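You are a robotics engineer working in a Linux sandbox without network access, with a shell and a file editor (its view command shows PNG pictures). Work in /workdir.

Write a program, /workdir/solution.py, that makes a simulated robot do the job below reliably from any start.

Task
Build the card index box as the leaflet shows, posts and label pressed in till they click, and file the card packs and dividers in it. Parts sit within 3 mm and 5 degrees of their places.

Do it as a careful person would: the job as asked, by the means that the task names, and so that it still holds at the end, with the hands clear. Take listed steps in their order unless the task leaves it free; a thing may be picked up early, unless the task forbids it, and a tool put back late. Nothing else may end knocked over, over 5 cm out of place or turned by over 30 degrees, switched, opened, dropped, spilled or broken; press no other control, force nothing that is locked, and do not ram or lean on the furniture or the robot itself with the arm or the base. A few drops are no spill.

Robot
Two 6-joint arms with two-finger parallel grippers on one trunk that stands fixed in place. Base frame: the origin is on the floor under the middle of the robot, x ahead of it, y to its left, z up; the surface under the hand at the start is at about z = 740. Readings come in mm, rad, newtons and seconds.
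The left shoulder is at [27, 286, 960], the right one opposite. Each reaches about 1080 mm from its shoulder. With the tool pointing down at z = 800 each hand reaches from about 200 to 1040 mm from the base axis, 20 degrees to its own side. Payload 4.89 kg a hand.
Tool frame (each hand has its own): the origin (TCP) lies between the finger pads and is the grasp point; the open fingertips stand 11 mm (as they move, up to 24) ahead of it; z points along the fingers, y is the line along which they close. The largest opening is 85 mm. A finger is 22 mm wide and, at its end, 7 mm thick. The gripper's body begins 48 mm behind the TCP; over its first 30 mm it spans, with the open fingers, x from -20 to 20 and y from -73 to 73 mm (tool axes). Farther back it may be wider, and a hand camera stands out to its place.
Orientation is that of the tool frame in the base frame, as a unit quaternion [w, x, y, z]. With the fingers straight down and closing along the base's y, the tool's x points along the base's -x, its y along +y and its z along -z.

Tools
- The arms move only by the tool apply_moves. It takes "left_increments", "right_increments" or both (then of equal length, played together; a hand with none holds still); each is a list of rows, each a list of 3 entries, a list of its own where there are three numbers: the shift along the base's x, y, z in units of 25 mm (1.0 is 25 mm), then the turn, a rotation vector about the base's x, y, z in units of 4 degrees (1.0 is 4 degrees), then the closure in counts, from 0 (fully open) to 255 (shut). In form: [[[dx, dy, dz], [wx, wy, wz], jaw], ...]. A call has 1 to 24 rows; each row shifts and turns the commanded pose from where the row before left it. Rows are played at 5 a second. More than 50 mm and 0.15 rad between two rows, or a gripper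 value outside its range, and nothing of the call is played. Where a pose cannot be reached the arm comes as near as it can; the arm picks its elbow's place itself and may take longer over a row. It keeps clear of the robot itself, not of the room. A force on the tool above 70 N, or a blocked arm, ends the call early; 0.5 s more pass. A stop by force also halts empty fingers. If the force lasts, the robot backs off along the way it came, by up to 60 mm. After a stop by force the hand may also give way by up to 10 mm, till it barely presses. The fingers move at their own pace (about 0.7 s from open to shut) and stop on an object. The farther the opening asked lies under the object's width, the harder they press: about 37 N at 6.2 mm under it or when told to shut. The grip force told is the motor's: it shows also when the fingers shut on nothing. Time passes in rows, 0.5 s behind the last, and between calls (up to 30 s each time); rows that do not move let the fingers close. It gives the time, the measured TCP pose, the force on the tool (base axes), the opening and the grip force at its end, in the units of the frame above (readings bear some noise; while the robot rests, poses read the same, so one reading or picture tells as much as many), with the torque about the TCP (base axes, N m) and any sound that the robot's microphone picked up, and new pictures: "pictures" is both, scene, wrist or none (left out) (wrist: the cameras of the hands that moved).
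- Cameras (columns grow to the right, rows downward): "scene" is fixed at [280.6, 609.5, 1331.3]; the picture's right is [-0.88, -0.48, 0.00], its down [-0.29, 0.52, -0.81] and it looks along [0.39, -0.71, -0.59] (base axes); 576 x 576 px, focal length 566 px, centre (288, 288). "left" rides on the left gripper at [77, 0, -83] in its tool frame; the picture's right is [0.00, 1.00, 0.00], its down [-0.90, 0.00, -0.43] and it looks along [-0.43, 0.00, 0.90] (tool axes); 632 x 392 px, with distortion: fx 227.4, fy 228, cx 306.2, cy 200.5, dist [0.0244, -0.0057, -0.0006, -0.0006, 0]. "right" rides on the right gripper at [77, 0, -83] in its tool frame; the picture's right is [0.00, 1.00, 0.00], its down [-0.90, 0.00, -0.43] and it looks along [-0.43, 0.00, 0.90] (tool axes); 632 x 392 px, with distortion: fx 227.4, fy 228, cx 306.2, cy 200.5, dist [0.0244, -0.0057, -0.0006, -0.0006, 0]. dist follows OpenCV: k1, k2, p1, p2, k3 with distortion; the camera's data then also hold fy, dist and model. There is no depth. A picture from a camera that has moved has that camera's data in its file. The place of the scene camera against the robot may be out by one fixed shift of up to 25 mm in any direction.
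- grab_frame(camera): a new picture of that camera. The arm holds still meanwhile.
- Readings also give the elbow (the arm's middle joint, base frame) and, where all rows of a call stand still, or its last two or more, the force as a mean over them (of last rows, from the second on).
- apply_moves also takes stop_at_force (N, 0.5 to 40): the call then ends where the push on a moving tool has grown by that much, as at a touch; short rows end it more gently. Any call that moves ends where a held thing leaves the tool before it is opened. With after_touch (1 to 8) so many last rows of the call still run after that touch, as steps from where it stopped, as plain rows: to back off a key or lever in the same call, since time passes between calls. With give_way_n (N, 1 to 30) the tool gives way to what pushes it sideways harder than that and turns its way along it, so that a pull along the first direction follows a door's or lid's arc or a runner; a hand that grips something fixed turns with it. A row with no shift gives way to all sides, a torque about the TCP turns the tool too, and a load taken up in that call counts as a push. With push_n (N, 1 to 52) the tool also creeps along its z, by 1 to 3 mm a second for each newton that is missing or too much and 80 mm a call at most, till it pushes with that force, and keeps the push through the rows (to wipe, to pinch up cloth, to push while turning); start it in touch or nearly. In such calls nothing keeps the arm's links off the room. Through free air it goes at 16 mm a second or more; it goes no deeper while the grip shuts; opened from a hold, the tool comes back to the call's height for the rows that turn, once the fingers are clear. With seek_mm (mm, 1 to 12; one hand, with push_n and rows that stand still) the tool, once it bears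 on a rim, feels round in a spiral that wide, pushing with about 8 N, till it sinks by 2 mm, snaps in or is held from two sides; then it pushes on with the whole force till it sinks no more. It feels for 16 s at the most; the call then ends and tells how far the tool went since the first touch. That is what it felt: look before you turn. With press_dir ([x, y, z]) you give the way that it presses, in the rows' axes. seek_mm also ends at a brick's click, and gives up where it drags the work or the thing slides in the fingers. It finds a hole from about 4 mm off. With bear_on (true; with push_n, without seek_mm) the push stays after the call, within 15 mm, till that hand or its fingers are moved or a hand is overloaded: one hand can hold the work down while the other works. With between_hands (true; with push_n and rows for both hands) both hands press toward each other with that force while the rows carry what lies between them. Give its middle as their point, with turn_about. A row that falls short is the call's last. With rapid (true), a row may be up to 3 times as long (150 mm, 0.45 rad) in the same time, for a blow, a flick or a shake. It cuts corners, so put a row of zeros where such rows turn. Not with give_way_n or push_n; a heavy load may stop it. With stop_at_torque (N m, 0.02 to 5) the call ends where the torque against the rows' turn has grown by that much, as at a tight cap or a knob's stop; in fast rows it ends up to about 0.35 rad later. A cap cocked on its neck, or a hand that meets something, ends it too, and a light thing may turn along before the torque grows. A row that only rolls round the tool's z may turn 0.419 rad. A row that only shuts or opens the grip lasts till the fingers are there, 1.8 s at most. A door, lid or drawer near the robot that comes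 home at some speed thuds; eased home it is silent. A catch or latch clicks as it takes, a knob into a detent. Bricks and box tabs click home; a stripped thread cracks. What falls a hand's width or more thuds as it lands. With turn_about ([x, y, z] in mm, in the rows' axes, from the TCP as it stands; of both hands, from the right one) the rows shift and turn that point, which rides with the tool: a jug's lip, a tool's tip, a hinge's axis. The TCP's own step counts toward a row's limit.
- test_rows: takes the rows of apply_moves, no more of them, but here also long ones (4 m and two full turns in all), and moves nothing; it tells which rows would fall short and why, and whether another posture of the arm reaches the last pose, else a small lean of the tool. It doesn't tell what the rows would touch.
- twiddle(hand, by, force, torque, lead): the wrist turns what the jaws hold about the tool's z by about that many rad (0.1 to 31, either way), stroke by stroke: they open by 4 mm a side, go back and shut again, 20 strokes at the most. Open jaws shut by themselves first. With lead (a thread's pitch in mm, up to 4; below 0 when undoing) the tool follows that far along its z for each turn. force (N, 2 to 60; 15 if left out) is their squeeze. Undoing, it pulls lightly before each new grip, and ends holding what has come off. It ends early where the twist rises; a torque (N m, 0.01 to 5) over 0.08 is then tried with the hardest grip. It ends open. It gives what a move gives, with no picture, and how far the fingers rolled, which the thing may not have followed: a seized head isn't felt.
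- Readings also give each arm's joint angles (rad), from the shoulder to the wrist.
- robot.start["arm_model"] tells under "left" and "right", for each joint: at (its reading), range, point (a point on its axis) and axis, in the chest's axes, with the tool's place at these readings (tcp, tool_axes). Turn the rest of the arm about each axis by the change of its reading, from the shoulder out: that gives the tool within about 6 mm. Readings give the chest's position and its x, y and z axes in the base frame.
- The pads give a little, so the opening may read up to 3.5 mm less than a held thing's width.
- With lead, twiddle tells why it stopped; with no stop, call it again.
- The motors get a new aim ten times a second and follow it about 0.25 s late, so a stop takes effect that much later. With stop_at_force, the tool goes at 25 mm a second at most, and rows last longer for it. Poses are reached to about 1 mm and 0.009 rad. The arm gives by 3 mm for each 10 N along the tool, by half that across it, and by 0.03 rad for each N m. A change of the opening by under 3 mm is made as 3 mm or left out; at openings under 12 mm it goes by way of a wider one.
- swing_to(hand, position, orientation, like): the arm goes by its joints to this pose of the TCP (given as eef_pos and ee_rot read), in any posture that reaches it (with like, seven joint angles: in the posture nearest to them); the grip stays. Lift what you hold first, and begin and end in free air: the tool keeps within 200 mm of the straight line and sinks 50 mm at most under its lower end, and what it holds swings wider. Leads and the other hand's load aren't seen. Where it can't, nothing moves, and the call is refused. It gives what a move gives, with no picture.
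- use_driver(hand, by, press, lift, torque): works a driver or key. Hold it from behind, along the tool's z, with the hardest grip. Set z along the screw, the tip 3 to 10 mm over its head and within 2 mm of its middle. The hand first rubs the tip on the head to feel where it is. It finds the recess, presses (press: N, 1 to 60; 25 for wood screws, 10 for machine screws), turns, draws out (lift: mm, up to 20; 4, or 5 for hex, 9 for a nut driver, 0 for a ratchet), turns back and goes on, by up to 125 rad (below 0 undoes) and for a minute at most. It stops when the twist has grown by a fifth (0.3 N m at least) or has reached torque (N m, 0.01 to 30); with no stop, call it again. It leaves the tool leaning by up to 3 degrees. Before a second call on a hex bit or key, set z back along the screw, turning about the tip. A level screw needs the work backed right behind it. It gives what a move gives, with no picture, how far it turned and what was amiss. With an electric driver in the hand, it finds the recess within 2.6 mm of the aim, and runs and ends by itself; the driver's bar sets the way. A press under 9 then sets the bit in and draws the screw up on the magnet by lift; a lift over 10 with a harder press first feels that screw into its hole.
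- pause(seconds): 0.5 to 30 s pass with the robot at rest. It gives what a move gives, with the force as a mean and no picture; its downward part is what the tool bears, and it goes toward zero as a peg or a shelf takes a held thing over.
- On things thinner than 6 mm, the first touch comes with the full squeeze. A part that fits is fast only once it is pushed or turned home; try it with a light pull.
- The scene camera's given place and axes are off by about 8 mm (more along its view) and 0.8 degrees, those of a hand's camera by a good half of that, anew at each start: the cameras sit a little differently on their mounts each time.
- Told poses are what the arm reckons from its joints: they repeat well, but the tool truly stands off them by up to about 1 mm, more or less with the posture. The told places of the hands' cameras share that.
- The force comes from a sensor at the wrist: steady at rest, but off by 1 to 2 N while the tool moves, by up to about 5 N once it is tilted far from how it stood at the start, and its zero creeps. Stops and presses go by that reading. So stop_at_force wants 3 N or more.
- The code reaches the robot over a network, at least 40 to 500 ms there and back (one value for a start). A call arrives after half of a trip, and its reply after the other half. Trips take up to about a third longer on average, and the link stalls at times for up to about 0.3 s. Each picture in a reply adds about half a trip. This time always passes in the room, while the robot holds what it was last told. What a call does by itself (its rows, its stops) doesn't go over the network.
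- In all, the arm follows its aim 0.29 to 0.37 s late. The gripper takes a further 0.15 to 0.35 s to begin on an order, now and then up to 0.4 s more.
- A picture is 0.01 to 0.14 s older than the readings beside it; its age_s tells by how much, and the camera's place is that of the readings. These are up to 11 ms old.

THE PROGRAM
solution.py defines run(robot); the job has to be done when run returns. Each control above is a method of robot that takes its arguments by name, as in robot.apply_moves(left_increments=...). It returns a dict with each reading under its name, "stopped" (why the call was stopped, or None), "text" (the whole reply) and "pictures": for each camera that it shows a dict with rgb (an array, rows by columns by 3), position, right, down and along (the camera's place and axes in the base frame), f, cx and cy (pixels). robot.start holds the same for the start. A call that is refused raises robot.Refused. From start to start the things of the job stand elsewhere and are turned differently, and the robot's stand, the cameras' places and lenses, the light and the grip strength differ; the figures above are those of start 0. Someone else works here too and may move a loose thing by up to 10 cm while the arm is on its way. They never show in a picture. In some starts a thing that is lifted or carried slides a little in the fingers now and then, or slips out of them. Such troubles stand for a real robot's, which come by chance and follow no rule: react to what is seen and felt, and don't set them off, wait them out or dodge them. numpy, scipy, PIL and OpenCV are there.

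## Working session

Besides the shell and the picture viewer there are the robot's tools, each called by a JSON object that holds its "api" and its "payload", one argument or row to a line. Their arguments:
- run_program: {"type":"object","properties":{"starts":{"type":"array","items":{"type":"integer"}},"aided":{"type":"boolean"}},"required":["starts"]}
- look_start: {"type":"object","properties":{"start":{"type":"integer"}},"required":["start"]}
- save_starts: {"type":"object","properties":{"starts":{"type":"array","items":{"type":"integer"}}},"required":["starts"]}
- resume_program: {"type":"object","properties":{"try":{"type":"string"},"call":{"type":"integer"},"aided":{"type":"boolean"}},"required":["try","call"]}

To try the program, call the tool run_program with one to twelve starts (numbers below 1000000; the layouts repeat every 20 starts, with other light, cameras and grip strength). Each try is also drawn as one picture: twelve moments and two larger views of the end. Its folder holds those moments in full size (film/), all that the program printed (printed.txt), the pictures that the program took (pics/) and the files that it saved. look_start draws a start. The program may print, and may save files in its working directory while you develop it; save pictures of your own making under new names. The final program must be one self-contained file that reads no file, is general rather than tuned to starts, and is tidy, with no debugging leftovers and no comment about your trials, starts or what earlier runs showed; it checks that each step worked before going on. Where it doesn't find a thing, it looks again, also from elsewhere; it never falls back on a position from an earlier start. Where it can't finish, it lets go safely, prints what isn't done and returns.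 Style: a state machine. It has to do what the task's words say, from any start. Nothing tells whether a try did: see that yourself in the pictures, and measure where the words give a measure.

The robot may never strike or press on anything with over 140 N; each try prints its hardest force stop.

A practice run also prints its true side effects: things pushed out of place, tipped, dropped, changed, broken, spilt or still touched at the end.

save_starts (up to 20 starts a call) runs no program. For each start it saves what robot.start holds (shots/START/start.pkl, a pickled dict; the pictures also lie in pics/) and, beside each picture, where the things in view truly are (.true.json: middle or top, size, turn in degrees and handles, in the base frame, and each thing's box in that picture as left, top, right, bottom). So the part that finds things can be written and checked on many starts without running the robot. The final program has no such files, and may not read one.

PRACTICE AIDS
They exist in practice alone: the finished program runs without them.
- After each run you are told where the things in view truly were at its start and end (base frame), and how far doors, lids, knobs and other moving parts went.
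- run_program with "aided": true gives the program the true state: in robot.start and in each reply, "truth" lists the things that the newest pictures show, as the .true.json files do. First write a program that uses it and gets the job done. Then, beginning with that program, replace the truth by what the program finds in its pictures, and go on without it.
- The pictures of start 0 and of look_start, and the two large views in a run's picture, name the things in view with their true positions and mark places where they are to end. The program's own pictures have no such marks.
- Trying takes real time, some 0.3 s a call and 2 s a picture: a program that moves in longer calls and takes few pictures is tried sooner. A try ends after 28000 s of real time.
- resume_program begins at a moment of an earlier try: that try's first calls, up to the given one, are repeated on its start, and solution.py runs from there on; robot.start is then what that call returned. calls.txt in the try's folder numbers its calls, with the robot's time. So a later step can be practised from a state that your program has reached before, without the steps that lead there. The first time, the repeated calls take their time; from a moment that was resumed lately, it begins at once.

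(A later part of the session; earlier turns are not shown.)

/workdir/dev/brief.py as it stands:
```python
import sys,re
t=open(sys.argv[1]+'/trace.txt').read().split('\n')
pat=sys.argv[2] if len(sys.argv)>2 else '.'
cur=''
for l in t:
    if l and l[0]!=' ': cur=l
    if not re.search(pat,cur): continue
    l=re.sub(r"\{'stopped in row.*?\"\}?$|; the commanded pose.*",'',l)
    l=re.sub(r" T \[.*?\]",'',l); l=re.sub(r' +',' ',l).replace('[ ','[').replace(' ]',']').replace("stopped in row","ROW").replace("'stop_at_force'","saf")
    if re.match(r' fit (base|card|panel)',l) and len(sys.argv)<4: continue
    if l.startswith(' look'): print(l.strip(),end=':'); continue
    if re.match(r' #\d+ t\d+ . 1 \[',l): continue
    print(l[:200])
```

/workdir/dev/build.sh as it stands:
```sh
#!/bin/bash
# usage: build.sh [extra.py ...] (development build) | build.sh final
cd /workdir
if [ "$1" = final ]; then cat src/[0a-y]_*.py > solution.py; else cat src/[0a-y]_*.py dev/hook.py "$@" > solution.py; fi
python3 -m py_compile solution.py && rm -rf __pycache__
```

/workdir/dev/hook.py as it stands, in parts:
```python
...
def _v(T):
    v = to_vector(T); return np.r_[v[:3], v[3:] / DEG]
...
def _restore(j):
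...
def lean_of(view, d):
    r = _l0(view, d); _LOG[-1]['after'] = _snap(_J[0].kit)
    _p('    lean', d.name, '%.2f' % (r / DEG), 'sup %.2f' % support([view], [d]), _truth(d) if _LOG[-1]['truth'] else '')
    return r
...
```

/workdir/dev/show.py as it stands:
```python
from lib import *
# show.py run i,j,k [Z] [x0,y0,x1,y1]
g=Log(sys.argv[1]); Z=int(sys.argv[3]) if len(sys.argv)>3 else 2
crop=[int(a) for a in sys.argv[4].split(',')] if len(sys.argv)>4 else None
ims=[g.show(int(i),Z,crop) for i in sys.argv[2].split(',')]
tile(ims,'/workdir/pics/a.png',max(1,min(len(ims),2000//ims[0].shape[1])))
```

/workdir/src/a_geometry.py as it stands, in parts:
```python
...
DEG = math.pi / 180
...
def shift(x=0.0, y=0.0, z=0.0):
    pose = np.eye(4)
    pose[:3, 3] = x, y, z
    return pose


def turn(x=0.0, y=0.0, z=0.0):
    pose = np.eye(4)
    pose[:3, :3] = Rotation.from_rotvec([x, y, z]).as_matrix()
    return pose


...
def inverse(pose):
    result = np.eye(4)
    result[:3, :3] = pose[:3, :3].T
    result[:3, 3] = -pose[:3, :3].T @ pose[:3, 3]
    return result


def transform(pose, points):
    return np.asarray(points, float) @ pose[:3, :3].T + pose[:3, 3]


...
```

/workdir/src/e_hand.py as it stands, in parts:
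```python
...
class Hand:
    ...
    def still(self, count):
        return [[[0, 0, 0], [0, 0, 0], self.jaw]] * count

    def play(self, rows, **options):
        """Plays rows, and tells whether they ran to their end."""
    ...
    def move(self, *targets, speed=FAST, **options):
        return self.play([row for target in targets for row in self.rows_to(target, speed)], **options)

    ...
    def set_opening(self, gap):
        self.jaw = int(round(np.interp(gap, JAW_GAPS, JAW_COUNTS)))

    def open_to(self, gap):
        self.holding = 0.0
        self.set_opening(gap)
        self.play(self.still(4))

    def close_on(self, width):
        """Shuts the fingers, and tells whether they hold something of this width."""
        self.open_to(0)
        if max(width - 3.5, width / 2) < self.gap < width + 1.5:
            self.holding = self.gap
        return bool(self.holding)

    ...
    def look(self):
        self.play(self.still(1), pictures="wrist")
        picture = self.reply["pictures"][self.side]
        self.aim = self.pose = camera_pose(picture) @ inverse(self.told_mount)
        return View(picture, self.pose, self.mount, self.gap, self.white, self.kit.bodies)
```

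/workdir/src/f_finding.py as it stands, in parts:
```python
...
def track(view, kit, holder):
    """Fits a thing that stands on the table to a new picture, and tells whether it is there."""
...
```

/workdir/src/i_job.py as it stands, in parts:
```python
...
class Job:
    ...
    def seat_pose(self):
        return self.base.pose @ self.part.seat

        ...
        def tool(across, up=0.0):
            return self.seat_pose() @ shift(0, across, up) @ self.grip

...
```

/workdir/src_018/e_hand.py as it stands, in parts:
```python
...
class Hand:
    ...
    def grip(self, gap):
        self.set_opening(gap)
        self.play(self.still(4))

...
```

```bash
cd /workdir; python3 dev/brief.py runs/031_start2 'back panel' 2>/dev/null | sed -n 12,75p | sed "s/{'stops so far.*//" | cut -c1-190
```

```text
LOST back panel @196
 #197 t432 r 5 [599.8 -420.2 1170.3] e [-0.2 -0.2 0.3] F [0.1 0.4 -0.7] gap 22.1 0.1 
 #198 t434 l 4 [482.1 147.7 934.1] e [-0.1 0.1 0.] F [0.2 0.3 0.1] gap 11.9 0.0 
 #199 t436 l 5 [482.1 147.1 984.3] e [-0.01 -0.15 0.2] F [0.8 0.6 0.2] gap 11.9 0.0 
 #200 t437 r 2 [599.5 -419.7 1120.3] e [-0.5 0.3 0.3] F [-0.2 0. -0.7] gap 22.1 0.1 
LOCATE back panel @200
 #201 t442 l 16 [536.9 145.8 954.6] e [-0.12 0.56 0.08] F [1.6 -0.3 0.6] gap 85.1 0.0 
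look 37: #203 t445 l 4 [459.3 144.9 961.3] e [-0.87 -0.34 0.45] F [0. 1. -0.1] gap 85.1 0.0 
look 38: #205 t447 l 4 [503.6 64.6 942.5] e [0.09 -0.2 -0.42] F [0.1 0.2 -0.1] gap 85.1 0.1 
look 39: #207 t451 l 8 [503.5 226.1 946.] e [0.2 -0.06 0.81] F [0.8 -1.1 -0.8] gap 85.1 0.0 
look 40: located (array([481.28, 154.44, 774.4]), array([-0. , 0.11, -0.99]), 'sup 0.93')
PICK_UP back panel @208
 plan USE o15 d17 tip [0. 0. 41.] tilt 6 clr 28.1 8.5 at [485.26 154.43 810.15]
 #209 t464 l 19 [494. 154.6 889.4] e [-0.14 0.21 -0.6] F [0.7 -0.6 0.8] gap 15.2 0.1 
 #210 t467 l 5 {saf: 6} [488.2 154.6 836.3] e [-0.04 0.19 -0.69] F [1. 0. 0.5] gap 15.2 0.1 
 #212 t472 l 15 {saf: 4} [485. 155.1 807.6] e [-0.05 0.67 -0.72] F [1.1 -0.2 0.2] gap 15.2 0.0 
 #214 t475 l 4 [484.8 154.8 807.6] e [-0.25 0.37 -0.72] F [-1.4 1.2 0.6] gap 3.3 30.1 
 #215 t478 l 8 {saf: 20} [485.2 154.9 848.] e [0.15 0.47 -0.32] F [0.8 -0.2 -0.8] gap 3.3 29.6 
SHOW back panel @215
 #216 t483 l 22 [439.1 26.3 925.1] e [-0.9 0.86 -0.34] F [0.4 -0.9 -1.8] gap 2.6 29.6 
 #217 t488 r 15 [438.2 -32.3 1008.] e [-0.94 -0.03 0.37] F [1.1 -0.8 -0.9] gap 85.1 0.0 
look 41: #219 t490 r 2 [439.4 -67.6 971.7] e [0.44 0.14 -0.69] F [0.5 -0.1 -0.6] gap 85.1 0.0 
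look 42: #221 t492 r 2 [439.3 -103.2 937.7] e [0.53 0.01 0.55] F [0.9 -0.1 -0.6] gap 85.1 0.0 
look 43: fit back panel 1 sup 0.34 [0.21 3.63 -2.66 0.11 -0.1 -2.39]
 #223 t497 r 14 [600.1 -420. 1119.4] e [0.1 0. -0.6] F [-0.3 0.4 -0.6] gap 85.1 0.1 
LAY_DOWN back panel @223
 #224 t500 l 13 [439.2 0.7 899.7] e [-0.8 0.7 -0.3] F [0.5 0.1 -0.3] gap 2.6 29.4 
 #225 t506 l 24 {saf: 4} [439.2 0.5 814.4] e [-0.8 0.5 28.87] F [0.5 -0.3 0.4] gap 2.6 29.1 ROW 24 (left hand): touch
LOST back panel @225
 #226 t508 r 5 [599.9 -419.8 1169.4] e [-0.1 0.2 -0.6] F [0.8 -0.1 -0.7] gap 85.1 0.1 
 #227 t510 l 4 [439.2 0.4 814.4] e [0. -0.1 0.] F [0.6 -0.2 0.2] gap 13.9 0.1 
 #228 t512 l 5 [439. 0.7 864.1] e [-0.3 0.3 -0.3] F [0.3 -0.1 -0.3] gap 13.9 0.0 
 #229 t513 r 2 [600.2 -419.7 1119.4] e [0.2 0.3 -0.6] F [-0.1 -0.6 -0.1] gap 85.1 0.1 
LOCATE back panel @229
 #230 t515 l 7 [494.6 2.2 954.9] e [0.2 0.89 0.38] F [1.6 -1.4 0.6] gap 85.1 0.1 
look 44: #232 t518 l 4 [417.6 0.1 961.1] e [0.05 -1.21 0.25] F [0.5 0.7 0.] gap 85.1 0.1 
look 45: #234 t520 l 4 [460.6 -78.5 943.] e [-0.29 0.62 0.08] F [0.6 0.2 -0.3] gap 85.1 0.0 
look 46: #236 t524 l 7 [460.2 81.8 945.7] e [-0.49 -0.43 0.51] F [1.1 -1.1 -0.8] gap 85.1 0.0 
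look 47: located (array([439.8 , 33.48, 741.57]), array([0. , 1. , -0.03]), 'sup 0.93')
PICK_UP back panel @237
 plan w58 o70 d1 tip [-44. -0. 29.] tilt 2 clr 2.3 81.0 at [395.37 34.09 761.42]
 #238 t535 l 9 [395.3 37.9 889.2] e [-0.22 0.04 -0.8] F [1.2 0.1 0.3] gap 70.0 0.0 
 #239 t541 l 10 {saf: 6} [395.5 35.3 771.5] e [0.12 0.89 -0.92] F [0.8 0.3 0.1] gap 70.0 0.1 
 #242 t546 l 9 {saf: 4} [395.3 33.6 757.3] e [0.05 0.64 0.13] F [0.7 0.4 1.] gap 70.3 0.1 ROW 9 (left hand): touch
 #244 t548 l 4 [396.6 33.4 766.4] e [1.28 -0.27 6.73] F [-0.1 3.4 8.1] gap 22.1 10.2 ROW 1 (left hand): the force on the tool passed i 
LOST back panel @244
 #245 t550 r 5 [599.8 -419.8 1169.1] e [-0.2 0.2 -0.9] F [-0.3 0.4 0.1] gap 85.1 0.1 
 #246 t552 l 4 [396.7 33.2 766.6] e [0.1 -0.2 0.2] F [0.5 0. -0.1] gap 34.0 0.1 
 #247 t554 l 5 [396.3 34.8 812.7] e [-0.6 -0.3 -3.67] F [0.8 0.1 -0.4] gap 34.0 0.0 
 #248 t555 r 2 [600.3 -419.9 1119.] e [0.3 0.1 -1.] F [0. 0. 0.2] gap 85.1 0.1 
LOCATE back panel @248
 #249 t558 l 9 [493.9 1.6 951.7] e [-0.57 -0.07 -2.82] F [1.7 -0.4 1.2] gap 84.8 0.1 
look 48: #251 t561 l 4 [417.3 2.6 960.4] e [-0.32 0.93 -0.45] F [0.1 0.7 0.6] gap 84.8 0.0 
look 49: #253 t563 l 4 [460.4 -79.2 942.8] e [-0.56 -0.44 -0.12] F [0.4 0.4 0.5] gap 85.1 0.1 
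look 50: #255 t567 l 7 [460.5 82.1 946.3] e [-0.26 -0.5 1.11] F [0.2 -0.8 -0.5] gap 84.8 0.1 
look 51: located (array([442.31, 12.1 , 741.23]), array([-0., -1., -0.]), 'sup 0.85')
PICK_UP back panel @256
 plan w58 o70 d1 tip [44. -0. 29.] tilt 0 clr 3.2 17.9 at [486.7 14.46 761.05]
 #257 t578 l 10 [486.3 14.8 889.2] e [-0.4 0.34 -0.8] F [0.9 0.5 0.4] gap 70.0 0.1 
 #258 t583 l 10 {saf: 6} [485.9 15.3 771.3] e [-0.8 0.84 -0.75] F [0.7 0.2 0.3] gap 70.0 0.0 
 #261 t588 l 9 {saf: 4} [487.3 14.3 756.2] e [-0.2 0.68 -0.32] F [-0.1 0.8 2.2] gap 70.0 0.1 
 #263 t591 l 4 [487.2 13.8 759.6] e [-0.3 0.18 0.71] F [0.4 1.2 2.7] gap 58.1 34.3 
 #264 t593 l 8 {saf: 20} [486.8 14.2 798.] e [-0.7 0.58 -0.89] F [0.7 0.2 -0.5] gap 58.1 34.4 
SHOW back panel @264
```

```bash
cd /workdir; grep -E "^(CHECK|STRAIGHTEN|REVIEW|LOST|RELEASE).*divider|lean |present .*divider (check)|look" runs/031_start13/trace.txt | awk '/^    look/{l=$2;next}{print l": "$0}' | grep -v "STRAIGHTEN" | tr -s ' ' | cut -c1-70 | paste - - | column -t -s$'\t' | cut -c1-160
```

```text
bash: column: command not found
```

```bash
cd /workdir; grep -E "^(CHECK|REVIEW|LOST|RELEASE).*divider|lean |present .*divider (check)|look" runs/031_start13/trace.txt | awk '/^    look/{l=$2;next}{print l": "$0}' | tr -s ' ' | sed 's/ divider//; s/present/P/; s/lean/L/; s/sup //' | cut -c1-40 | tr '\n' '|'; python3 dev/show.py 031_start2 41,42,43 1
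```

```text
59: RELEASE green @318|59: CHECK green @320|60: L green -6.25 0.94 |60: P green check True 0.95 1.00|61: L green -6.25 0.84 |62: L green 4.00 0.82 |63: L green 4.25 0.85 |64: L green 1.00 0.89 |72: RELEASE blue @409|72: CHECK blue @411|73: L blue -5.75 0.73 |73: P blue check True 0.91 1.00|74: L blue -6.25 0.84 |75: L blue -6.25 0.81 |76: L blue -6.25 0.88 |77: L blue 0.75 0.89 |87: RELEASE red @503|87: CHECK red @505|88: L red -2.00 0.84 |88: P red check True 0.84 0.87|89: L red -2.25 0.72 |90: L red 4.25 0.82 |91: L red 4.25 0.81 |92: L red -6.50 0.79 |93: L red -6.25 0.80 |94: L red -6.25 0.79 |95: L red -6.25 0.82 |96: L red 4.25 0.82 |97: L red 4.25 0.82 |98: L red 4.25 0.81 |99: L red 4.25 0.82 |100: L red -6.25 0.73 |101: L red 4.25 0.80 |102: L red -6.25 0.84 |102: REVIEW red @626|102: CHECK blue @626|103: L blue 0.25 0.71 |103: P blue check True 0.83 0.79|104: L blue 0.50 0.81 |104: REVIEW blue @630|104: CHECK green @630|105: L green 2.25 0.80 |105: P green check False 0.26 0.92|105: LOST green @632|114: RELEASE green @673|114: CHECK green @675|115: L green -1.50 0.72 |115: P green check False 0.55 0.00|115: LOST green @677|120: L green -1.75 0.77 |121: L green 4.50 0.74 |122: L green -4.25 0.84 |123: L green -4.50 0.90 |124: L green -4.50 0.90 |125: L green 4.50 0.71 |126: L green 4.50 0.73 |127: L green 4.50 0.75 |128: L green -4.50 0.85 |129: L green 4.50 0.69 |130: L green 0.50 0.83 |130: REVIEW green @780|130: CHECK red @780|131: L red -6.00 0.83 |131: P red check True 0.84 1.00|132: L red -6.25 0.83 |133: L red -6.50 0.75 |134: L red 4.00 0.81 |135: L red 4.25 0.84 |136: L red 2.50 0.46 |136: REVIEW red @820|137: CHECK blue @824|138: L blue 0.25 0.70 |138: P blue check True 0.88 0.79|139: L blue 0.50 0.82 |139: REVIEW blue @828|140: CHECK green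 @832|141: L green 0.25 0.81 |141: P green check True 0.89 1.00|142: L green 0.50 0.82 |142: REVIEW green @836|
```

View /workdir/pics/a.png

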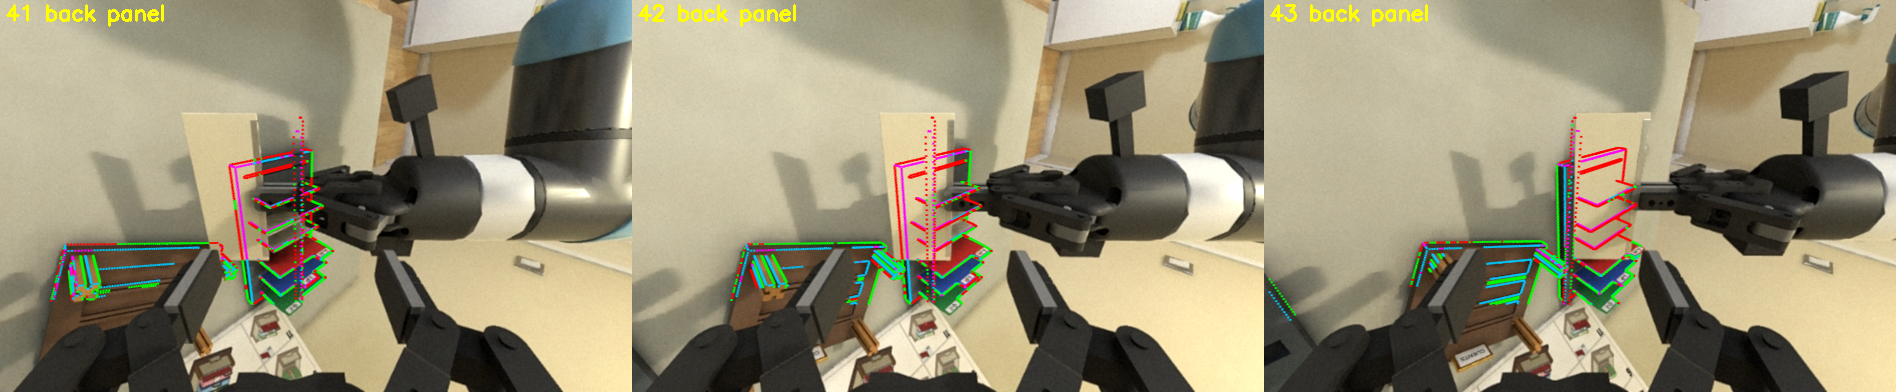

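```bash
cd /workdir; cat > dev/t24.py <<'E'
import glob,re,collections
for d in sorted(glob.glob('/workdir/runs/0[12-3]*_start*')):
    try: t=open(d+'/trace.txt').read().split('\n')
    except: continue
    cur=''; seq=collections.OrderedDict()
    for l in t:
        if l and l[0]!=' ': cur=l
        m=re.match(r'\s+lean (\w+) divider (\S+)',l)
        if m and cur.startswith('STRAIGHTEN'): seq.setdefault(m[1],[]).append(float(m[2]))
    if seq: print(d.split('/')[-1],' | '.join(k[0]+' '+' '.join('%g'%round(x) for x in v) for k,v in seq.items()))
E
python3 dev/t24.py; python3 dev/brief.py runs/031_start13 'STRAIGHTEN red' x 2>/dev/null | sed -n 1,24p | cut -c1-120
```

```text
019_start11 g 6 1 1 6 6 1 1 2 2 1 1 6 6 6 6 6 6
019_start19 g 2 2 2 6 6 2 1 6 6 6 6 6 6 6 6 1 1
020_start19 g 1
024_start100 g -5 4 0 -1 | b 2 3 1 | r -2 4 4 1 1
024_start103 g -6 -6 -6 4 4 4 5 1 1 | b 4 1 1 | r 4 4 4 1
024_start107 g -6 1 1 | b 4 0 1 | r -6 4 4 4 -6 1
030_start12 r -6 1
031_start114 g -6 4 4 -6 1 1 | b 4 4 -6 4 4 -6 4 -6 1 2 | r 5 4 0
031_start13 g -6 4 4 1 -2 4 -4 -4 -4 4 4 4 -4 4 0 0 | b -6 -6 -6 1 0 0 | r -2 4 4 -6 -6 -6 -6 4 4 4 4 -6 4 -6 -6 -6 4 4 2
031_start15 g -3 0
STRAIGHTEN red divider @507
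 #508 t1172 l 9 [527.2 -22.4 881.2] e [0.08 0.13 0.37] F [0.2 -0.5 0.] gap 28.0 0.1 
look 89: fit base 9 sup 0.74 [-0.17 -0.13 -0.04 0. 0. 0.01]
 fit base 9 sup 0.74 [-0.17 -0.13 -0.04 0. 0. 0.01]
 lean red divider -2.25 sup 0.72 
 #510 t1176 l 6 {saf: 6} [527.1 -23.6 856.] e [0.12 -1.23 0.1] F [0.1 0.5 0.1] gap 28.0 0.0 
 #511 t1179 l 7 [506.8 -25.6 855.5] e [0.56 -1.32 -0.39] F [0.1 0.1 0.6] gap 28.0 0.0 
 #512 t1180 l 4 [532.1 -23.1 855.6] e [0.17 -1.18 -0.3] F [-0.3 0.2 -0.4] gap 28.0 0.1 
 #513 t1183 l 7 [541.2 -22. 855.5] e [-0.05 -0.94 -0.4] F [-0.2 0.2 0.1] gap 28.0 0.0 
 #514 t1185 l 4 [526.6 -23.2 855.7] e [-0.38 -0.83 -0.2] F [0.1 0.1 0.4] gap 28.0 0.0 
 #515 t1187 l 5 [526.5 -23.2 880.4] e [-0.48 -0.83 -0.5] F [0.2 -0.2 -0.7] gap 28.0 0.1 
 #516 t1189 l 6 [526.6 -23.2 880.4] e [-0.38 -0.83 -0.5] F [-0.1 0.3 -0.5] gap 28.0 0.1 
STRAIGHTEN red divider @516
look 90: fit base 9 sup 0.77 [0.15 0.23 -0.05 0. -0. 0.07]
 fit base 9 sup 0.77 [0.15 0.24 -0.05 0. -0. 0.08]
 lean red divider 4.25 sup 0.82 
 #519 t1194 l 5 {saf: 6} [527.4 -24. 856.3] e [0.23 -1.44 0.42] F [0.2 -0.1 0.2] gap 28.0 0.1 
 #520 t1197 l 7 [506.5 -25.6 855.8] e [0.07 -1.11 -0.08] F [-0.1 -0.1 -0.5] gap 28.0 0.0 
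 #521 t1198 l 4 [532. -23.2 855.9] e [-0.12 -1.1 0.02] F [-1. -0.2 -0.4] gap 28.0 0.1 
 #522 t1201 l 7 [541.2 -22.6 856.2] e [-0.24 -1.37 0.32] F [-0.4 -0.2 -0.6] gap 28.0 0.1 
 #523 t1203 l 4 [526.5 -23.7 856.] e [-0.67 -1.14 0.12] F [0.5 -0.3 -0.1] gap 28.0 0.0 
 #524 t1205 l 5 [527.1 -23.8 881.1] e [-0.07 -1.24 0.22] F [0. 0. -0.6] gap 28.0 0.1 
 #525 t1207 l 6 [527.1 -23.8 881.] e [-0.07 -1.24 0.12] F [0.5 0.3 -0.3] gap 28.0 0.0 
STRAIGHTEN red divider @525
```

```bash
cd /workdir; ls -t dev | tr '\n' ' '; echo; for r in 017 018 019 020 021 022 023; do for d in runs/${r}_*; do echo "== $d"; head -c 900 $d/printed.txt; done; done 2>/dev/null | cut -c1-260 | head -90
```

```text
t24.py m.py t23.py hook.py brief.py t22.py flow.py lib.py inj.py t20.py t19.py found.pkl t18.py t17.py t16.py t13.py t15.py t14.py t12.py ds.py x9.py t11.py t10.py t9.py x8.py t8.py t7.py x7.py x6.py x5.py t6.py t5.py fing2.py fing.py slides.py inhand.py x4.py ev2.py ev.py x3.py x2.py ev1.py tstat.py t4.py show.py x1.py build.sh t2.py t3.py t1.py draw.py rect.py he0.py pnp.pkl fit0.py xlib.py cam.py 
== runs/017_start11
t 1.5 pre -3 top 1.48 roll -0.33 F [0.33 0.14 1.19] 6.25/6 6.25/6
t 0.5 pre -3 top 0.81 roll 0.02 F [ 0.37 -0.8   1.71] 0.75/1 0.75/1
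t 1.0 pre -3 top 0.26 roll 0.01 F [ 0.41 -0.62  2.39] 0.75/1 0.75/1
t 2.0 pre -3 top 1.79 roll -1.01 F [ 0.34  0.18 -0.31] 1.25/1 1.25/1
t 0.0 pre -3 top 0.06 roll 0.47 F [ 0.33 -0.7  -0.04] 2.50/2 2.50/2
t -0.5 pre -3 top -0.90 roll 0.48 F [0.2  0.7  0.07] -6.00/6 -6.00/6
t 2.5 pre -3 top 2.20 roll -0.90 F [ 1.31 -0.23  1.96] 1.75/1 1.50/1
t 3.5 pre -3 top 3.46 roll -1.36 F [ 0.05 -0.34  0.37] 6.25/6 6.00/6
t 1.0 pre 0 top 1.27 roll -0.33 F [ 1.14 -0.31  2.29] 2.75/3 2.75/3
t 0.5 pre 0 top 0.67 roll -0.21 F [0.25 0.23 1.04] 0.50/1 0.50/1
cpu 13 s, 233 calls, 48 looks
== runs/017_start19
t 1.5 pre -3 top 1.54 roll -0.60 F [ 0.64 -0.36  1.96] 1.00/1 1.00/1
t 0.5 pre -3 top 0.77 roll 0.33 F [ 0.09 -1.09  2.  ] 2.25/2 2.50/2
t 1.0 pre -3 top 1.36 roll -0.13 F [ 0.25 -0.59  0.8 ] 0.75/1 0.75/1
t 2.0 pre -3 top 1.69 roll -0.46 F [-0.13 -0.79  1.63] 1.00/1 1.00/1
t 0.0 pre -3 top 0.04 roll 0.34 F [ 0.05 -0.54  2.82] 6.00/6 6.25/6
t -0.5 pre -3 top -0.86 roll 0.57 F [ 0.97 -0.42  2.65] -6.00/6 -6.00/6
t 2.5 pre -3 top 2.50 roll -1.07 F [ 0.47 -0.41  0.1 ] 2.00/2 2.00/2
t 3.5 pre -3 top 3.69 roll -1.40 F [ 0.22 -0.97  2.13] 6.25/6 6.25/6
t 1.0 pre 0 top 0.28 roll -0.23 F [ 0.67 -0.56  2.97] 6.25/6 6.25/6
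t 0.5 pre 0 top 0.43 roll -0.00 F [ 0.76 -0.52  0.32] -6.00/6 -6.00/6
cpu 13 s, 227 calls, 48 looks
== runs/018_start10
Stopped: the dividers do not stay upright.
cpu 20 s, 248 calls, 56 looks
== runs/018_start11
Stopped: the green divider does not go in.
cpu 128 s, 671 calls, 306 looks
== runs/018_start19
Stopped: the dividers do not stay upright.
cpu 20 s, 232 calls, 56 looks
== runs/018_start7
cpu 20 s, 243 calls, 55 looks
== runs/019_start11
first 6.25/6
u 0.5 1.25/1 1.25/1
u 0.0 6.25/6 6.25/6
u 1.0 1.25/1 1.25/1
u 1.5 1.50/1 1.50/1
u 0.5 0.75/1 0.75/1
u 2.0 6.25/6 6.25/6
u 0.0 6.25/6 6.25/6
u 1.0 6.25/6 6.25/6
cpu 13 s, 201 calls, 52 looks
== runs/019_start19
first 2.00/2
u 0.5 1.50/1 1.50/1
u 0.0 6.25/6 6.00/6
u 1.0 1.50/1 1.25/1
u 1.5 6.00/6 6.25/6
u 0.5 6.00/6 6.00/6
u 2.0 6.00/6 6.00/6
u 0.0 6.25/6 6.25/6
u 1.0 1.00/1 1.00/1
cpu 13 s, 212 calls, 52 looks
== runs/020_start19
first 1.25/1
-5.6(-21.0: -6.00/6) -3.0(9.0: -2.50/3) -2.0(10.1: -1.75/2) -1.3(11.1: -1.00/1) -0.6(12.0: -0.50/1) 0.0(12.9: 6.25/6) 0.5(12.9: 6.25/6) clear(0.3: 6.00/6) up(0.4: 6.25/6) 6.00/6
-5.6(-20.2: -6.00/6) -3.0(9.6: -2.00/2) -2.0(10.4: -1.25/2) -1.3(11.7: -0.50/1) -0.6(12.6: 0.00/0) 0.0(13.6: 0.25/0) 0.5(14.8: 1.00/1) clear(1.4: 1.00/1) up(1.5: 1.25/1) 1.25/1
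-5.6(-21.5: -6.25/6) -3.0(8.6: -2.50/3) -2.0(9.7: -2.00/2) -1.3(10.6: -1.50/2) -0.6(11.8: -0.50/1) 0.0(12.5: 0.00/0) 0.5(12.5: -0.25/0) clear(0.3: -6.25/6) up(0.2: -6.25/6) -6.00/6
-5.6(-21.0: -6.25/6) -3.0(8.6: -2.75/3) -2.0(10.3: -1.75/2) -1.3(11.3: -1.00/1) -0.6(12.4: -0.25/1) 0.0(13.3: 0.00/0) 0.5(13.3: 6.25/6) clear(0.4: 6.00/6) up(0.9: 6.25/6) 6.00/6
cpu 16 s, 168 calls, 68 looks
== runs/021_start11
gap 6.1 0.7(3.5: 1.00/1) open(3.5: 1.00/1) later(3.5: 1.00/1)
gap 6.1 0.3(3.6: 3.75/3) open(3.6: 6.50/6) later(3.6: 6.50/6)
gap 6.1 1.1(4.2: 4.00/4) open(4.2: 6.50/6) later(4.2: 6.50/6)
gap 4.1 0.7(3.1: 2.75/2) open(3.1: 6.25/6) later(3.1: 6.25/6)
gap 4.1 0.3(1.7: 1.00/1) open(1.7: 1.00/1) later(1.7: 1.00/1)
gap 4.1 1.1(2.4: 2.25/2) open(2.4: 6.00/6) later(2.4: 6.00/6)
gap 4.4 0.7(2.5: 1.25/1) open(2.4: 1.25/1) later(2.4: 1.25/1)
gap 4.8 0.3(2.5: 0.75/1) open(1.8: 1.00/1) later(1.8: 1.00/1)
gap 5.4 1.1(3.3: 3.25/3) open(3.3: 6.25/6) later(3.3: 6.25/6)
gap 5.4 0.7(3.4: 3.25/3) open(3.4: 6.25/6) later(3.4: 6.25/6)
gap 4.8 0.3(2.5: 2.50/2) open(2.0: 6.25/6) later(2.0: 6.25/6)
gap 4.1 1.1(2.7: 2.25/2) open(2.7: 6.25/6) later(2.7: 6.25/6)
gap 4.4 0.7(2.9: 1.25/1) open(2.9: 1.25/1) later(2.9: 1.25/1)
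gap 4.8 0.3(2.8: 1.50/1) open(2.8: 1.50/1) later(2.8: 1.50/1)
gap 5.1 1.1(3.3: 3.25/3) open(3.== runs/021_start19
gap 4.1 0.7(2.5: 2.00/2) open(2.5: 6.00/6) later(2.5: 6.00/6)
gap 4.1 0.3(1.8: 0.50/1) open(1.8: 0.25/1) later(1.8: 0.50/1)
gap 4.3 1.1(3.0: 1.25/2) open(2.5: 1.75/2) later(2.5: 1.75/2)
gap 4.9 0.7(2.3: 2.25/2) open(2.3: 6.00/6) later(2.2: 6.00/6)
gap 5.7 0.3(2.4: 1.00/1) open(2.4: 1.00/1) later(2.5: 1.00/1)
gap 4.9 1.1(3.2: 3.00/3) open(3.2: 6.00/6) later(3.2: 6.00/6)
gap 4.1 0.7(2.3: 2.00/2) open(2.3: 6.25/6) later(2.3: 6.25/6)
gap 4.1 0.3(2.2: 2.00/2) open(2.2: 6.25/6) later(2.2: 6.25/6)
gap 4.3 1.1(2.7: 2.25/2) open(2.7: 6.25/6) later(2.7: 6.25/6)
gap 4.9 0.7(3.0: 2.75/3) open(3.0: 6.00/6) later(3.0: 6.00/6)
```

```bash
cd /workdir; sed -n '/^def _DEV/,$p' runs/017_start11/solution.py | head -60; echo ------; grep -n "def stand_up\|def straighten\|def settle" -A32 runs/018_start19/solution.py | cut -d- -f2- | sed -n 1,75p; grep -h "lean" runs/018_start{7,10,19}/trace.txt | tr -s ' ' | cut -d' ' -f3,5 | tr '\n' ','
```

```text
def _DEV(job):
    job.calibrate()
    _fetch(job, 'green divider', State.SETTLE); hand, part = job.hand, job.part
    dy = (part.local @ inverse(job.held))
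    for i, (t, pre) in enumerate([(1.5, -3), (0.5, -3), (1.0, -3), (2.0, -3), (0, -3), (-0.5, -3), (2.5, -3), (3.5, -3), (1.0, 0), (0.5, 0)]):
        seat = job.base.pose @ part.seat
        x = transform(inverse(seat), part.pose[:3, 3])[0]
        H = job.grip[2, 3]
        def at(foot, top, z): return seat @ shift(x, foot, z) @ turn(x=-(top - foot) / H) @ inverse(part.local)
        hand.aim = hand.pose
        if pre: hand.move(at(0.9, pre, 1.5), speed=1.5)
        hand.move(at(0.7, t, 1.5), speed=1.5)
        for k in range(3):
            e = transform(inverse(seat), transform(part.pose, [0, 0, H]))[1] - t
            if abs(e) < 0.2: break
            hand.move(shift(*seat[:3, 1] * -e) @ hand.aim)
        job.advance(-0.7, speed=1, stop_at_force=3)
        hand.play(hand.still(3))
        top = transform(inverse(seat), transform(part.pose, [0, 0, H]))[1]
        F = hand.force @ seat[:3, :3]; roll = _v(inverse(seat) @ part.pose)[3]
        job.release()
        l1 = _lean(job, part); hand.robot.pause(seconds=25); l2 = _lean(job, part)
        print('t %.1f pre %d top %.2f roll %.2f' % (t, pre, top, roll), 'F', F, l1, l2)
        job.find(); 
        up = levelled(part.pose, part.pose[2, 3]); target = up @ job.grip
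        hand.move(shift(z=45) @ target, speed=25); hand.move(target, speed=5, stop_at_force=8); hand.grip(0)
        xx, _, z = (inverse(up) @ hand.pose)[:3, 3] - job.grip[:3, 3]
        part.parent, part.local = hand, dy @ inverse(shift(xx, 0, z) @ job.grip)
    job.release()
------
1117:    def settle(self):
        """Packs and dividers have play.  A pack is left at the front of its bay.  A divider slides away
        unless it is left all but upright, against the back wall of its slit."""
        hand, part = self.hand, self.part
        if not self.track(hand.look(), self.base):
            return self.retry()
        seat, lead = self.base.pose @ part.seat, self.leading_point()
        x = transform(inverse(seat), part.pose[:3, 3])[0]
        if part.kind is PACK:
            goal = seat @ shift(x, -1.0, 0.3) @ lead @ turn(x=part.kind.lean) @ inverse(lead)
        else:
            goal = seat @ shift(x, 2.0, 0.5) @ turn(x=0.3 * DEG)
        target = goal @ inverse(part.local)
        hand.move(target, speed=1)
        for _ in range(5):
            error = target[:3, 3] - hand.pose[:3, 3]
            if abs(error @ seat[:3, 1]) < 0.35 and abs(error[2]) < 0.6:
                break
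            hand.move(shift(*error) @ hand.aim, speed=1)
        return State.RELEASE

    def release(self):
        hand, part = self.hand, self.part
        part.attach(self.base, part.pose)
        hand.holding = False
        hand.grip(part.shape.size[1] + (4 if part.kind.lean else 6))
        hand.move(hand.aim @ shift(z=-part.kind.depth - 6), speed=5)
        if part.kind.clicks and not hand.clicked:
            return State.PRESS
        return State.CHECK

    def press(self):
        hand, part = self.hand, self.part
green 1.00,green 0.75,green 1.50,blue 0.25,green 1.25,blue 0.25,green 1.25,blue 0.50,red 4.25,green 1.25,blue 0.50,red 3.75,green 1.25,blue 0.50,red 3.75,green 1.25,blue 0.50,red 2.75,green 4.00,green 1.00,green 1.00,green 1.25,blue 1.00,green 2.00,blue 1.00,green -7.00,blue 0.75,red 3.75,green 1.00,blue 1.50,red 3.75,green -5.25,blue 0.75,red 3.75,green 2.75,green 4.25,green 0.75,green 0.75,blue 4.25,green 0.75,blue 2.75,green 0.75,blue 4.00,green 1.25,blue 4.25,green 1.00,blue 4.25,green 1.25,blue 4.25,
```

```bash
cd /workdir; cat > dev/x10.py <<'E'
def _lean(job):
    hand, part = job.hand, job.part
    hand.set_opening(28)
    hand.move(job.seat_pose() @ shift(0, 0, 25) @ job.grip, speed=6)
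    hand.play(hand.still(12))
    view = hand.look(); track(view, job.kit, job.base)
    return lean_of(view, part) / DEG
def _try(job, t, f, yaw, down):
    hand, part = job.hand, job.part
    seat = job.seat_pose(); H = job.grip[2, 3] - 17
    def at(foot, top, z, yaw=0): return seat @ shift(0, foot, z) @ turn(x=-(top - foot) / H) @ turn(z=yaw * DEG) @ job.grip
    hand.move(at(0, 0, 0), speed=5, stop_at_force=6)
    if not hand.close_on(2): return 'nogrip'
    hand.move(at(f, t, 1.5, yaw), speed=1)
    hand.move(at(f, t, down, yaw), speed=1)
    def top(): return transform(inverse(seat) @ hand.pose @ inverse(job.grip), [part.grip_x, 0, H])[1]
    want = transform(inverse(seat) @ at(f, t, down, yaw) @ inverse(job.grip), [part.grip_x, 0, H])[1]
    for k in range(4):
        e = top() - want
        if abs(e) < 0.25: break
        hand.move(shift(*seat[:3, 1] * -e) @ hand.aim)
    v = _v(inverse(seat) @ hand.pose @ inverse(job.grip)); s = 'top %.1f foot %.1f z %.1f yaw %.2f Fz %.1f' % (top(), v[1], v[2], v[5], hand.force[2])
    hand.open_to(10)
    hand.move(hand.aim @ shift(z=-20), speed=5)
    return s
def _DEV(job):
    _restore(job); _lean(job)
    for rep in range(_REPS):
        for c in _CASES:
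            s = _try(job, *c); print(c, s, '-> %.2f' % _lean(job))
E
cat > dev/m.py <<'E'
_RESUME=('031_start13', 507); _CAP=1500; _REPS=5
_CASES=[(1.4,2.0,0,-0.5),(0.8,2.0,0,-0.5),(1.4,4.0,0,-0.5),(0.8,4.0,0,-0.5),(0.0,0.0,1.0,-0.5),(0.0,0.0,-1.0,-0.5),(1.4,2.0,0,0.8),(0.2,3.0,0,-0.5)]
E
dev/build.sh dev/x10.py dev/m.py
```

```text
(no output)
```

{"api": "resume_program", "payload": {
  "try": "031_start13",
  "call": 507
}}

```text
start 13: the program ran to its end; ended at 1976 s after 407 calls; force stops 0; side effects: none; picture: runs/033_start13/film.png
truly, at the start (base frame, mm): index box base middle [577.0, -60.0, 748.0], turned -84.0 degrees; long box panel middle [480.0, 205.0, 775.0], turned -90.0 degrees; short box panel middle [522.0, 205.0, 775.0], turned -90.0 degrees; long box panel middle [564.0, 205.0, 775.0], turned -90.0 degrees; short box panel middle [606.0, 205.0, 775.0], turned -90.0 degrees; red divider middle [645.0, 205.0, 795.0], turned -90.0 degrees; blue divider middle [687.0, 205.0, 795.0], turned -90.0 degrees; green divider middle [729.0, 205.0, 795.0], turned -90.0 degrees; pink card pack middle [770.0, -334.0, 778.0], turned -84.0 degrees; blue card pack middle [663.0, -265.0, 784.0], turned -90.0 degrees; green card pack middle [607.0, -265.0, 784.0], turned -90.0 degrees; grooved corner post middle [545.0, -199.0, 780.0], turned -90.0 degrees; grooved corner post middle [545.0, -243.0, 780.0], turned -90.0 degrees; grooved corner post middle [545.0, -287.0, 780.0], turned -90.0 degrees; grooved corner post middle [545.0, -331.0, 780.0], turned -90.0 degrees; brass label holder middle [487.0, -265.0, 763.0], turned -90.0 degrees
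truly, at the end (base frame, mm): index box base middle [574.0, -61.0, 748.0], turned -85.0 degrees; long box panel middle [643.0, -54.0, 785.0], turned -85.0 degrees; short box panel middle [575.0, 14.0, 785.0], turned 5.0 degrees; long box panel middle [520.0, -66.0, 785.0], turned -85.0 degrees; short box panel middle [589.0, -135.0, 785.0], turned -175.0 degrees; red divider middle [527.0, -65.0, 797.0], turned -85.0 degrees; blue divider middle [568.0, -62.0, 797.0], turned -85.0 degrees; green divider middle [607.0, -58.0, 797.0], turned -85.0 degrees; pink card pack middle [549.0, -64.0, 790.0], turned 95.0 degrees; blue card pack middle [585.0, -60.0, 790.0], turned -85.0 degrees; green card pack middle [621.0, -57.0, 790.0], turned -85.0 degrees; grooved corner post middle [637.0, 20.0, 782.0], turned -84.0 degrees; grooved corner post middle [650.0, -129.0, 782.0], turned -85.0 degrees; grooved corner post middle [513.0, 9.0, 782.0], turned -85.0 degrees; grooved corner post middle [527.0, -141.0, 782.0], turned -84.0 degrees; brass label holder middle [500.0, -68.0, 765.0], turned -85.0 degrees
 0.1 z -0.2 yaw 0.73 Fz 3.1 -> -3.25
(0.0, 0.0, -1.0, -0.5) top 0.7 foot 0.4 z 1.0 yaw -0.93 Fz 1.4 -> 4.25
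(1.4, 2.0, 0, 0.8) top 2.4 foot 2.3 z 1.2 yaw -0.11 Fz 0.0 -> 4.75
(0.2, 3.0, 0, -0.5) top 0.4 foot 2.7 z -0.0 yaw -0.05 Fz 1.4 -> 2.50
(1.4, 2.0, 0, -0.5) top 1.6 foot 1.8 z -0.1 yaw -0.02 Fz 1.2 -> 4.00
(0.8, 2.0, 0, -0.5) top 0.7 foot 1.4 z -0.4 yaw -0.04 Fz 0.1 -> 4.75
(1.4, 4.0, 0, -0.5) top 1.3 foot 3.1 z 0.3 yaw -0.04 Fz 3.4 -> 3.75
(0.8, 4.0, 0, -0.5) top 0.9 foot 3.4 z -0.6 yaw -0.03 Fz 0.2 -> 4.25
(0.0, 0.0, 1.0, -0.5) top -0.7 foot 0.4 z -0.3 yaw 0.66 Fz 1.2 -> -6.25
(0.0, 0.0, -1.0, -0.5) top 0.4 foot -0.2 z 0.2 yaw -0.73 Fz -0.4 -> -0.25
(1.4, 2.0, 0, 0.8) top 1.3 foot 1.2 z 0.3 yaw -0.04 Fz -0.6 -> 4.75
(0.2, 3.0, 0, -0.5) top 0.9 foot 2.7 z 0.9 yaw -0.07 Fz 2.1 -> -6.25
(1.4, 2.0, 0, -0.5) top 1.5 foot 2.1 z 0.1 yaw 0.00 Fz 2.8 -> 4.25
(0.8, 2.0, 0, -0.5) top 0.7 foot 1.6 z 0.2 yaw 0.01 Fz 2.6 -> 4.25
(1.4, 4.0, 0, -0.5) top 1.4 foot 3.4 z -0.5 yaw -0.02 Fz -0.1 -> 2.50
(0.8, 4.0, 0, -0.5) top 0.7 foot 3.1 z -0.3 yaw -0.10 Fz 2.3 -> 3.00
(0.0, 0.0, 1.0, -0.5) top -0.7 foot 0.0 z -0.3 yaw 0.52 Fz 1.8 -> -0.50
(0.0, 0.0, -1.0, -0.5) top 0.8 foot 0.1 z 0.2 yaw -0.80 Fz 0.7 -> -6.25
(1.4, 2.0, 0, 0.8) top 1.3 foot 1.4 z 1.3 yaw -0.13 Fz -0.4 -> 4.25
(0.2, 3.0, 0, -0.5) top 0.3 foot 2.7 z 0.4 yaw -0.04 Fz 1.9 -> -6.25
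(1.4, 2.0, 0, -0.5) top 1.5 foot 2.2 z -0.3 yaw -0.06 Fz 2.3 -> 4.25
(0.8, 2.0, 0, -0.5) top 0.8 foot 1.6 z -0.7 yaw -0.03 Fz 1.1 -> -6.25
(1.4, 4.0, 0, -0.5) top 1.6 foot 3.6 z 0.4 yaw -0.07 Fz 1.6 -> 4.75
(0.8, 4.0, 0, -0.5) top 1.0 foot 3.2 z -0.0 yaw -0.08 Fz 2.1 -> -6.25
(0.0, 0.0, 1.0, -0.5) top -0.9 foot 0.1 z 0.2 yaw 0.67 Fz 1.5 -> -0.25
(0.0, 0.0, -1.0, -0.5) top 1.0 foot 0.8 z 0.4 yaw -0.59 Fz 0.4 -> -2.00
(1.4, 2.0, 0, 0.8) top 1.2 foot 1.7 z 1.5 yaw -0.11 Fz -1.0 -> 4.25
(0.2, 3.0, 0, -0.5) top 0.0 foot 2.1 z -0.1 yaw -0.13 Fz 0.4 -> 4.75
(1.4, 2.0, 0, -0.5) top 1.4 foot 1.2 z -0.2 yaw -0.07 Fz 1.9 -> 4.75
(0.8, 2.0, 0, -0.5) top 0.7 foot 1.5 z -0.2 yaw -0.03 Fz 0.0 -> -6.25
(1.4, 4.0, 0, -0.5) top 1.5 foot 3.3 z 0.4 yaw -0.04 Fz 2.0 -> 3.75
(0.8, 4.0, 0, -0.5) top 0.6 foot 3.0 z 0.4 yaw -0.04 Fz 1.7 -> 2.50
(0.0, 0.0, 1.0, -0.5) top -0.7 foot 0.4 z -0.7 yaw 0.62 Fz 3.0 -> -0.25
(0.0, 0.0, -1.0, -0.5) top 0.6 foot -0.4 z 0.7 yaw -0.85 Fz -0.1 -> 4.25
(1.4, 2.0, 0, 0.8) top 1.4 foot 1.9 z 0.8 yaw -0.19 Fz -0.3 -> 4.25
(0.2, 3.0, 0, -0.5) top 0.1 foot 2.0 z 0.4 yaw -0.04 Fz 1.8 -> -6.25
cpu 38 s, 914 calls, 41 looks
```

```bash
cd /workdir; cat > dev/x10.py <<'E'
def _lean(job):
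    hand, part = job.hand, job.part
    hand.set_opening(28)
    hand.move(job.seat_pose() @ shift(0, 0, 25) @ job.grip, speed=6)
    hand.play(hand.still(12))
    view = hand.look(); track(view, job.kit, job.base)
    return lean_of(view, part) / DEG
def _try(job, gap, sign, torque, back):
    hand, part = job.hand, job.part
    seat = job.seat_pose(); tool = seat @ job.grip
    hand.move(tool, speed=5, stop_at_force=6)
    hand.open_to(gap)
    def off(): return transform(inverse(tool), transform(hand.pose, [0, 0, 14]))[1]
    def yaw(): return _v(inverse(tool) @ hand.pose)[5]
    touch = (math.acos(2 / math.hypot(22, hand.gap)) - math.atan2(22, hand.gap)) / DEG
    g0 = hand.gap
    hand.move(tool @ turn(z=sign * (touch - 3) * DEG))
    for k in range(4):
        e = off()
        if abs(e) < 0.25: break
        hand.move(shift(*tool[:3, 1] * -e) @ hand.aim)
    a = hand.aim
    ran = hand.move(*(a @ turn(z=sign * k * 0.35 * DEG) for k in range(1, 24)), stop_at_torque=torque)
    s = 'gap %.1f/%.1f touch %.1f yaw %.1f off %.1f T %.2f %s' % (g0, hand.gap, touch, yaw(), off(), hand.reply[hand.side + '_ft_torque'][2], 'ran' if ran else '')
    a = hand.aim
    hand.move(*(a @ turn(z=-sign * k * back * DEG) for k in range(1, round(7 / back) + 1)))
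    hand.open_to(16)
    hand.move(hand.aim @ shift(z=-20), speed=5)
    return s
def _DEV(job):
    _restore(job); _lean(job)
    for rep in range(_REPS):
        for c in _CASES:
            s = _try(job, *c); print(c, s, '-> %.2f' % _lean(job))
E
cat > dev/m.py <<'E'
_RESUME=('031_start13', 507); _CAP=1500; _REPS=6
_CASES=[(6,1,0.05,0.3),(6,-1,0.05,0.3),(8,1,0.1,0.5),(8,-1,0.1,0.5)]
E
dev/build.sh dev/x10.py dev/m.py
```

```text
(no output)
```

{"api": "resume_program", "payload": {
  "try": "031_start13",
  "call": 507
}}

```text
start 13: the program ran to its end; ended at 1829 s after 289 calls; force stops 0; side effects: none; picture: runs/034_start13/film.png
truly, at the start (base frame, mm): index box base middle [577.0, -60.0, 748.0], turned -84.0 degrees; long box panel middle [480.0, 205.0, 775.0], turned -90.0 degrees; short box panel middle [522.0, 205.0, 775.0], turned -90.0 degrees; long box panel middle [564.0, 205.0, 775.0], turned -90.0 degrees; short box panel middle [606.0, 205.0, 775.0], turned -90.0 degrees; red divider middle [645.0, 205.0, 795.0], turned -90.0 degrees; blue divider middle [687.0, 205.0, 795.0], turned -90.0 degrees; green divider middle [729.0, 205.0, 795.0], turned -90.0 degrees; pink card pack middle [770.0, -334.0, 778.0], turned -84.0 degrees; blue card pack middle [663.0, -265.0, 784.0], turned -90.0 degrees; green card pack middle [607.0, -265.0, 784.0], turned -90.0 degrees; grooved corner post middle [545.0, -199.0, 780.0], turned -90.0 degrees; grooved corner post middle [545.0, -243.0, 780.0], turned -90.0 degrees; grooved corner post middle [545.0, -287.0, 780.0], turned -90.0 degrees; grooved corner post middle [545.0, -331.0, 780.0], turned -90.0 degrees; brass label holder middle [487.0, -265.0, 763.0],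 turned -90.0 degrees
truly, at the end (base frame, mm): index box base middle [578.0, -55.0, 748.0], turned -82.0 degrees; long box panel middle [647.0, -44.0, 785.0], turned -81.0 degrees; short box panel middle [575.0, 20.0, 785.0], turned 8.0 degrees; long box panel middle [524.0, -63.0, 785.0], turned -81.0 degrees; short box panel middle [597.0, -128.0, 785.0], turned -172.0 degrees; red divider middle [535.0, -61.0, 797.0], turned -81.0 degrees; blue divider middle [576.0, -55.0, 797.0], turned -82.0 degrees; green divider middle [612.0, -50.0, 797.0], turned -82.0 degrees; pink card pack middle [554.0, -59.0, 790.0], turned 99.0 degrees; blue card pack middle [591.0, -52.0, 790.0], turned -82.0 degrees; green card pack middle [626.0, -47.0, 790.0], turned -82.0 degrees; grooved corner post middle [636.0, 29.0, 782.0], turned -81.0 degrees; grooved corner post middle [658.0, -119.0, 782.0], turned -82.0 degrees; grooved corner post middle [513.0, 11.0, 782.0], turned -81.0 degrees; grooved corner post middle [536.0, -137.0, 782.0], turned -81.0 degrees; brass label holder middle [505.0, -66.0, 765.0], turned -81.0 degrees
(6, 1, 0.05, 0.3) gap 6.0/6.8 touch 10.2 yaw 12.8 off 0.0 T 0.05  -> 0.00
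(6, -1, 0.05, 0.3) gap 6.0/6.8 touch 10.2 yaw -12.3 off 0.4 T -0.06  -> 0.00
(8, 1, 0.1, 0.5) gap 8.0/9.2 touch 15.1 yaw 18.3 off 0.2 T 0.05  -> 0.00
(8, -1, 0.1, 0.5) gap 8.0/9.2 touch 15.1 yaw -18.6 off 0.5 T -0.10  -> 2.50
(6, 1, 0.05, 0.3) gap 6.0/7.2 touch 10.2 yaw 14.0 off 0.2 T 0.05  -> -0.25
(6, -1, 0.05, 0.3) gap 6.4/7.2 touch 11.2 yaw -14.0 off 0.2 T -0.05  -> -0.25
(8, 1, 0.1, 0.5) gap 8.4/8.8 touch 16.0 yaw 17.9 off -0.0 T 0.50  -> -5.25
(8, -1, 0.1, 0.5) gap 8.4/12.4 touch 16.0 yaw -13.4 off -0.7 T -0.46  -> 0.00
(6, 1, 0.05, 0.3) gap 6.0/7.6 touch 10.2 yaw 8.4 off 0.0 T 0.08  -> 0.25
(6, -1, 0.05, 0.3) gap 6.0/6.0 touch 10.2 yaw -15.1 off 0.2 T -0.01 ran -> 0.25
(8, 1, 0.1, 0.5) gap 8.0/9.6 touch 15.1 yaw 12.6 off -0.1 T 0.33  -> -4.25
(8, -1, 0.1, 0.5) gap 8.0/10.0 touch 15.1 yaw -11.4 off -0.5 T -0.34  -> 0.00
(6, 1, 0.05, 0.3) gap 6.0/7.6 touch 10.2 yaw 7.1 off -0.0 T 0.46  -> -3.50
(6, -1, 0.05, 0.3) gap 7.2/8.0 touch 13.2 yaw -9.3 off -0.1 T -0.40  -> 1.75
(8, 1, 0.1, 0.5) gap 7.2/9.6 touch 13.2 yaw 11.4 off 0.1 T 0.12  -> 1.75
(8, -1, 0.1, 0.5) gap 8.8/8.8 touch 17.0 yaw -21.8 off -0.1 T 0.00 ran -> 1.75
(6, 1, 0.05, 0.3) gap 5.6/7.6 touch 9.2 yaw 6.7 off -0.0 T 0.09  -> 3.25
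(6, -1, 0.05, 0.3) gap 5.6/5.6 touch 9.2 yaw -14.3 off -0.0 T -0.02 ran -> 1.50
(8, 1, 0.1, 0.5) gap 8.8/10.0 touch 17.0 yaw 13.2 off 0.5 T 0.38  -> -0.25
(8, -1, 0.1, 0.5) gap 8.0/10.0 touch 15.1 yaw -11.2 off 0.2 T -0.38  -> 1.00
(6, 1, 0.05, 0.3) gap 6.8/8.4 touch 12.2 yaw 8.0 off 0.2 T 0.37  -> 0.50
(6, -1, 0.05, 0.3) gap 5.6/7.2 touch 9.2 yaw -7.9 off 0.1 T -0.10  -> -5.50
(8, 1, 0.1, 0.5) gap 7.2/7.6 touch 13.2 yaw 18.1 off 0.0 T -0.01 ran -> -3.25
(8, -1, 0.1, 0.5) gap 8.8/8.8 touch 17.0 yaw -16.6 off 0.2 T -0.58  -> 1.25
cpu 23 s, 796 calls, 25 looks
```

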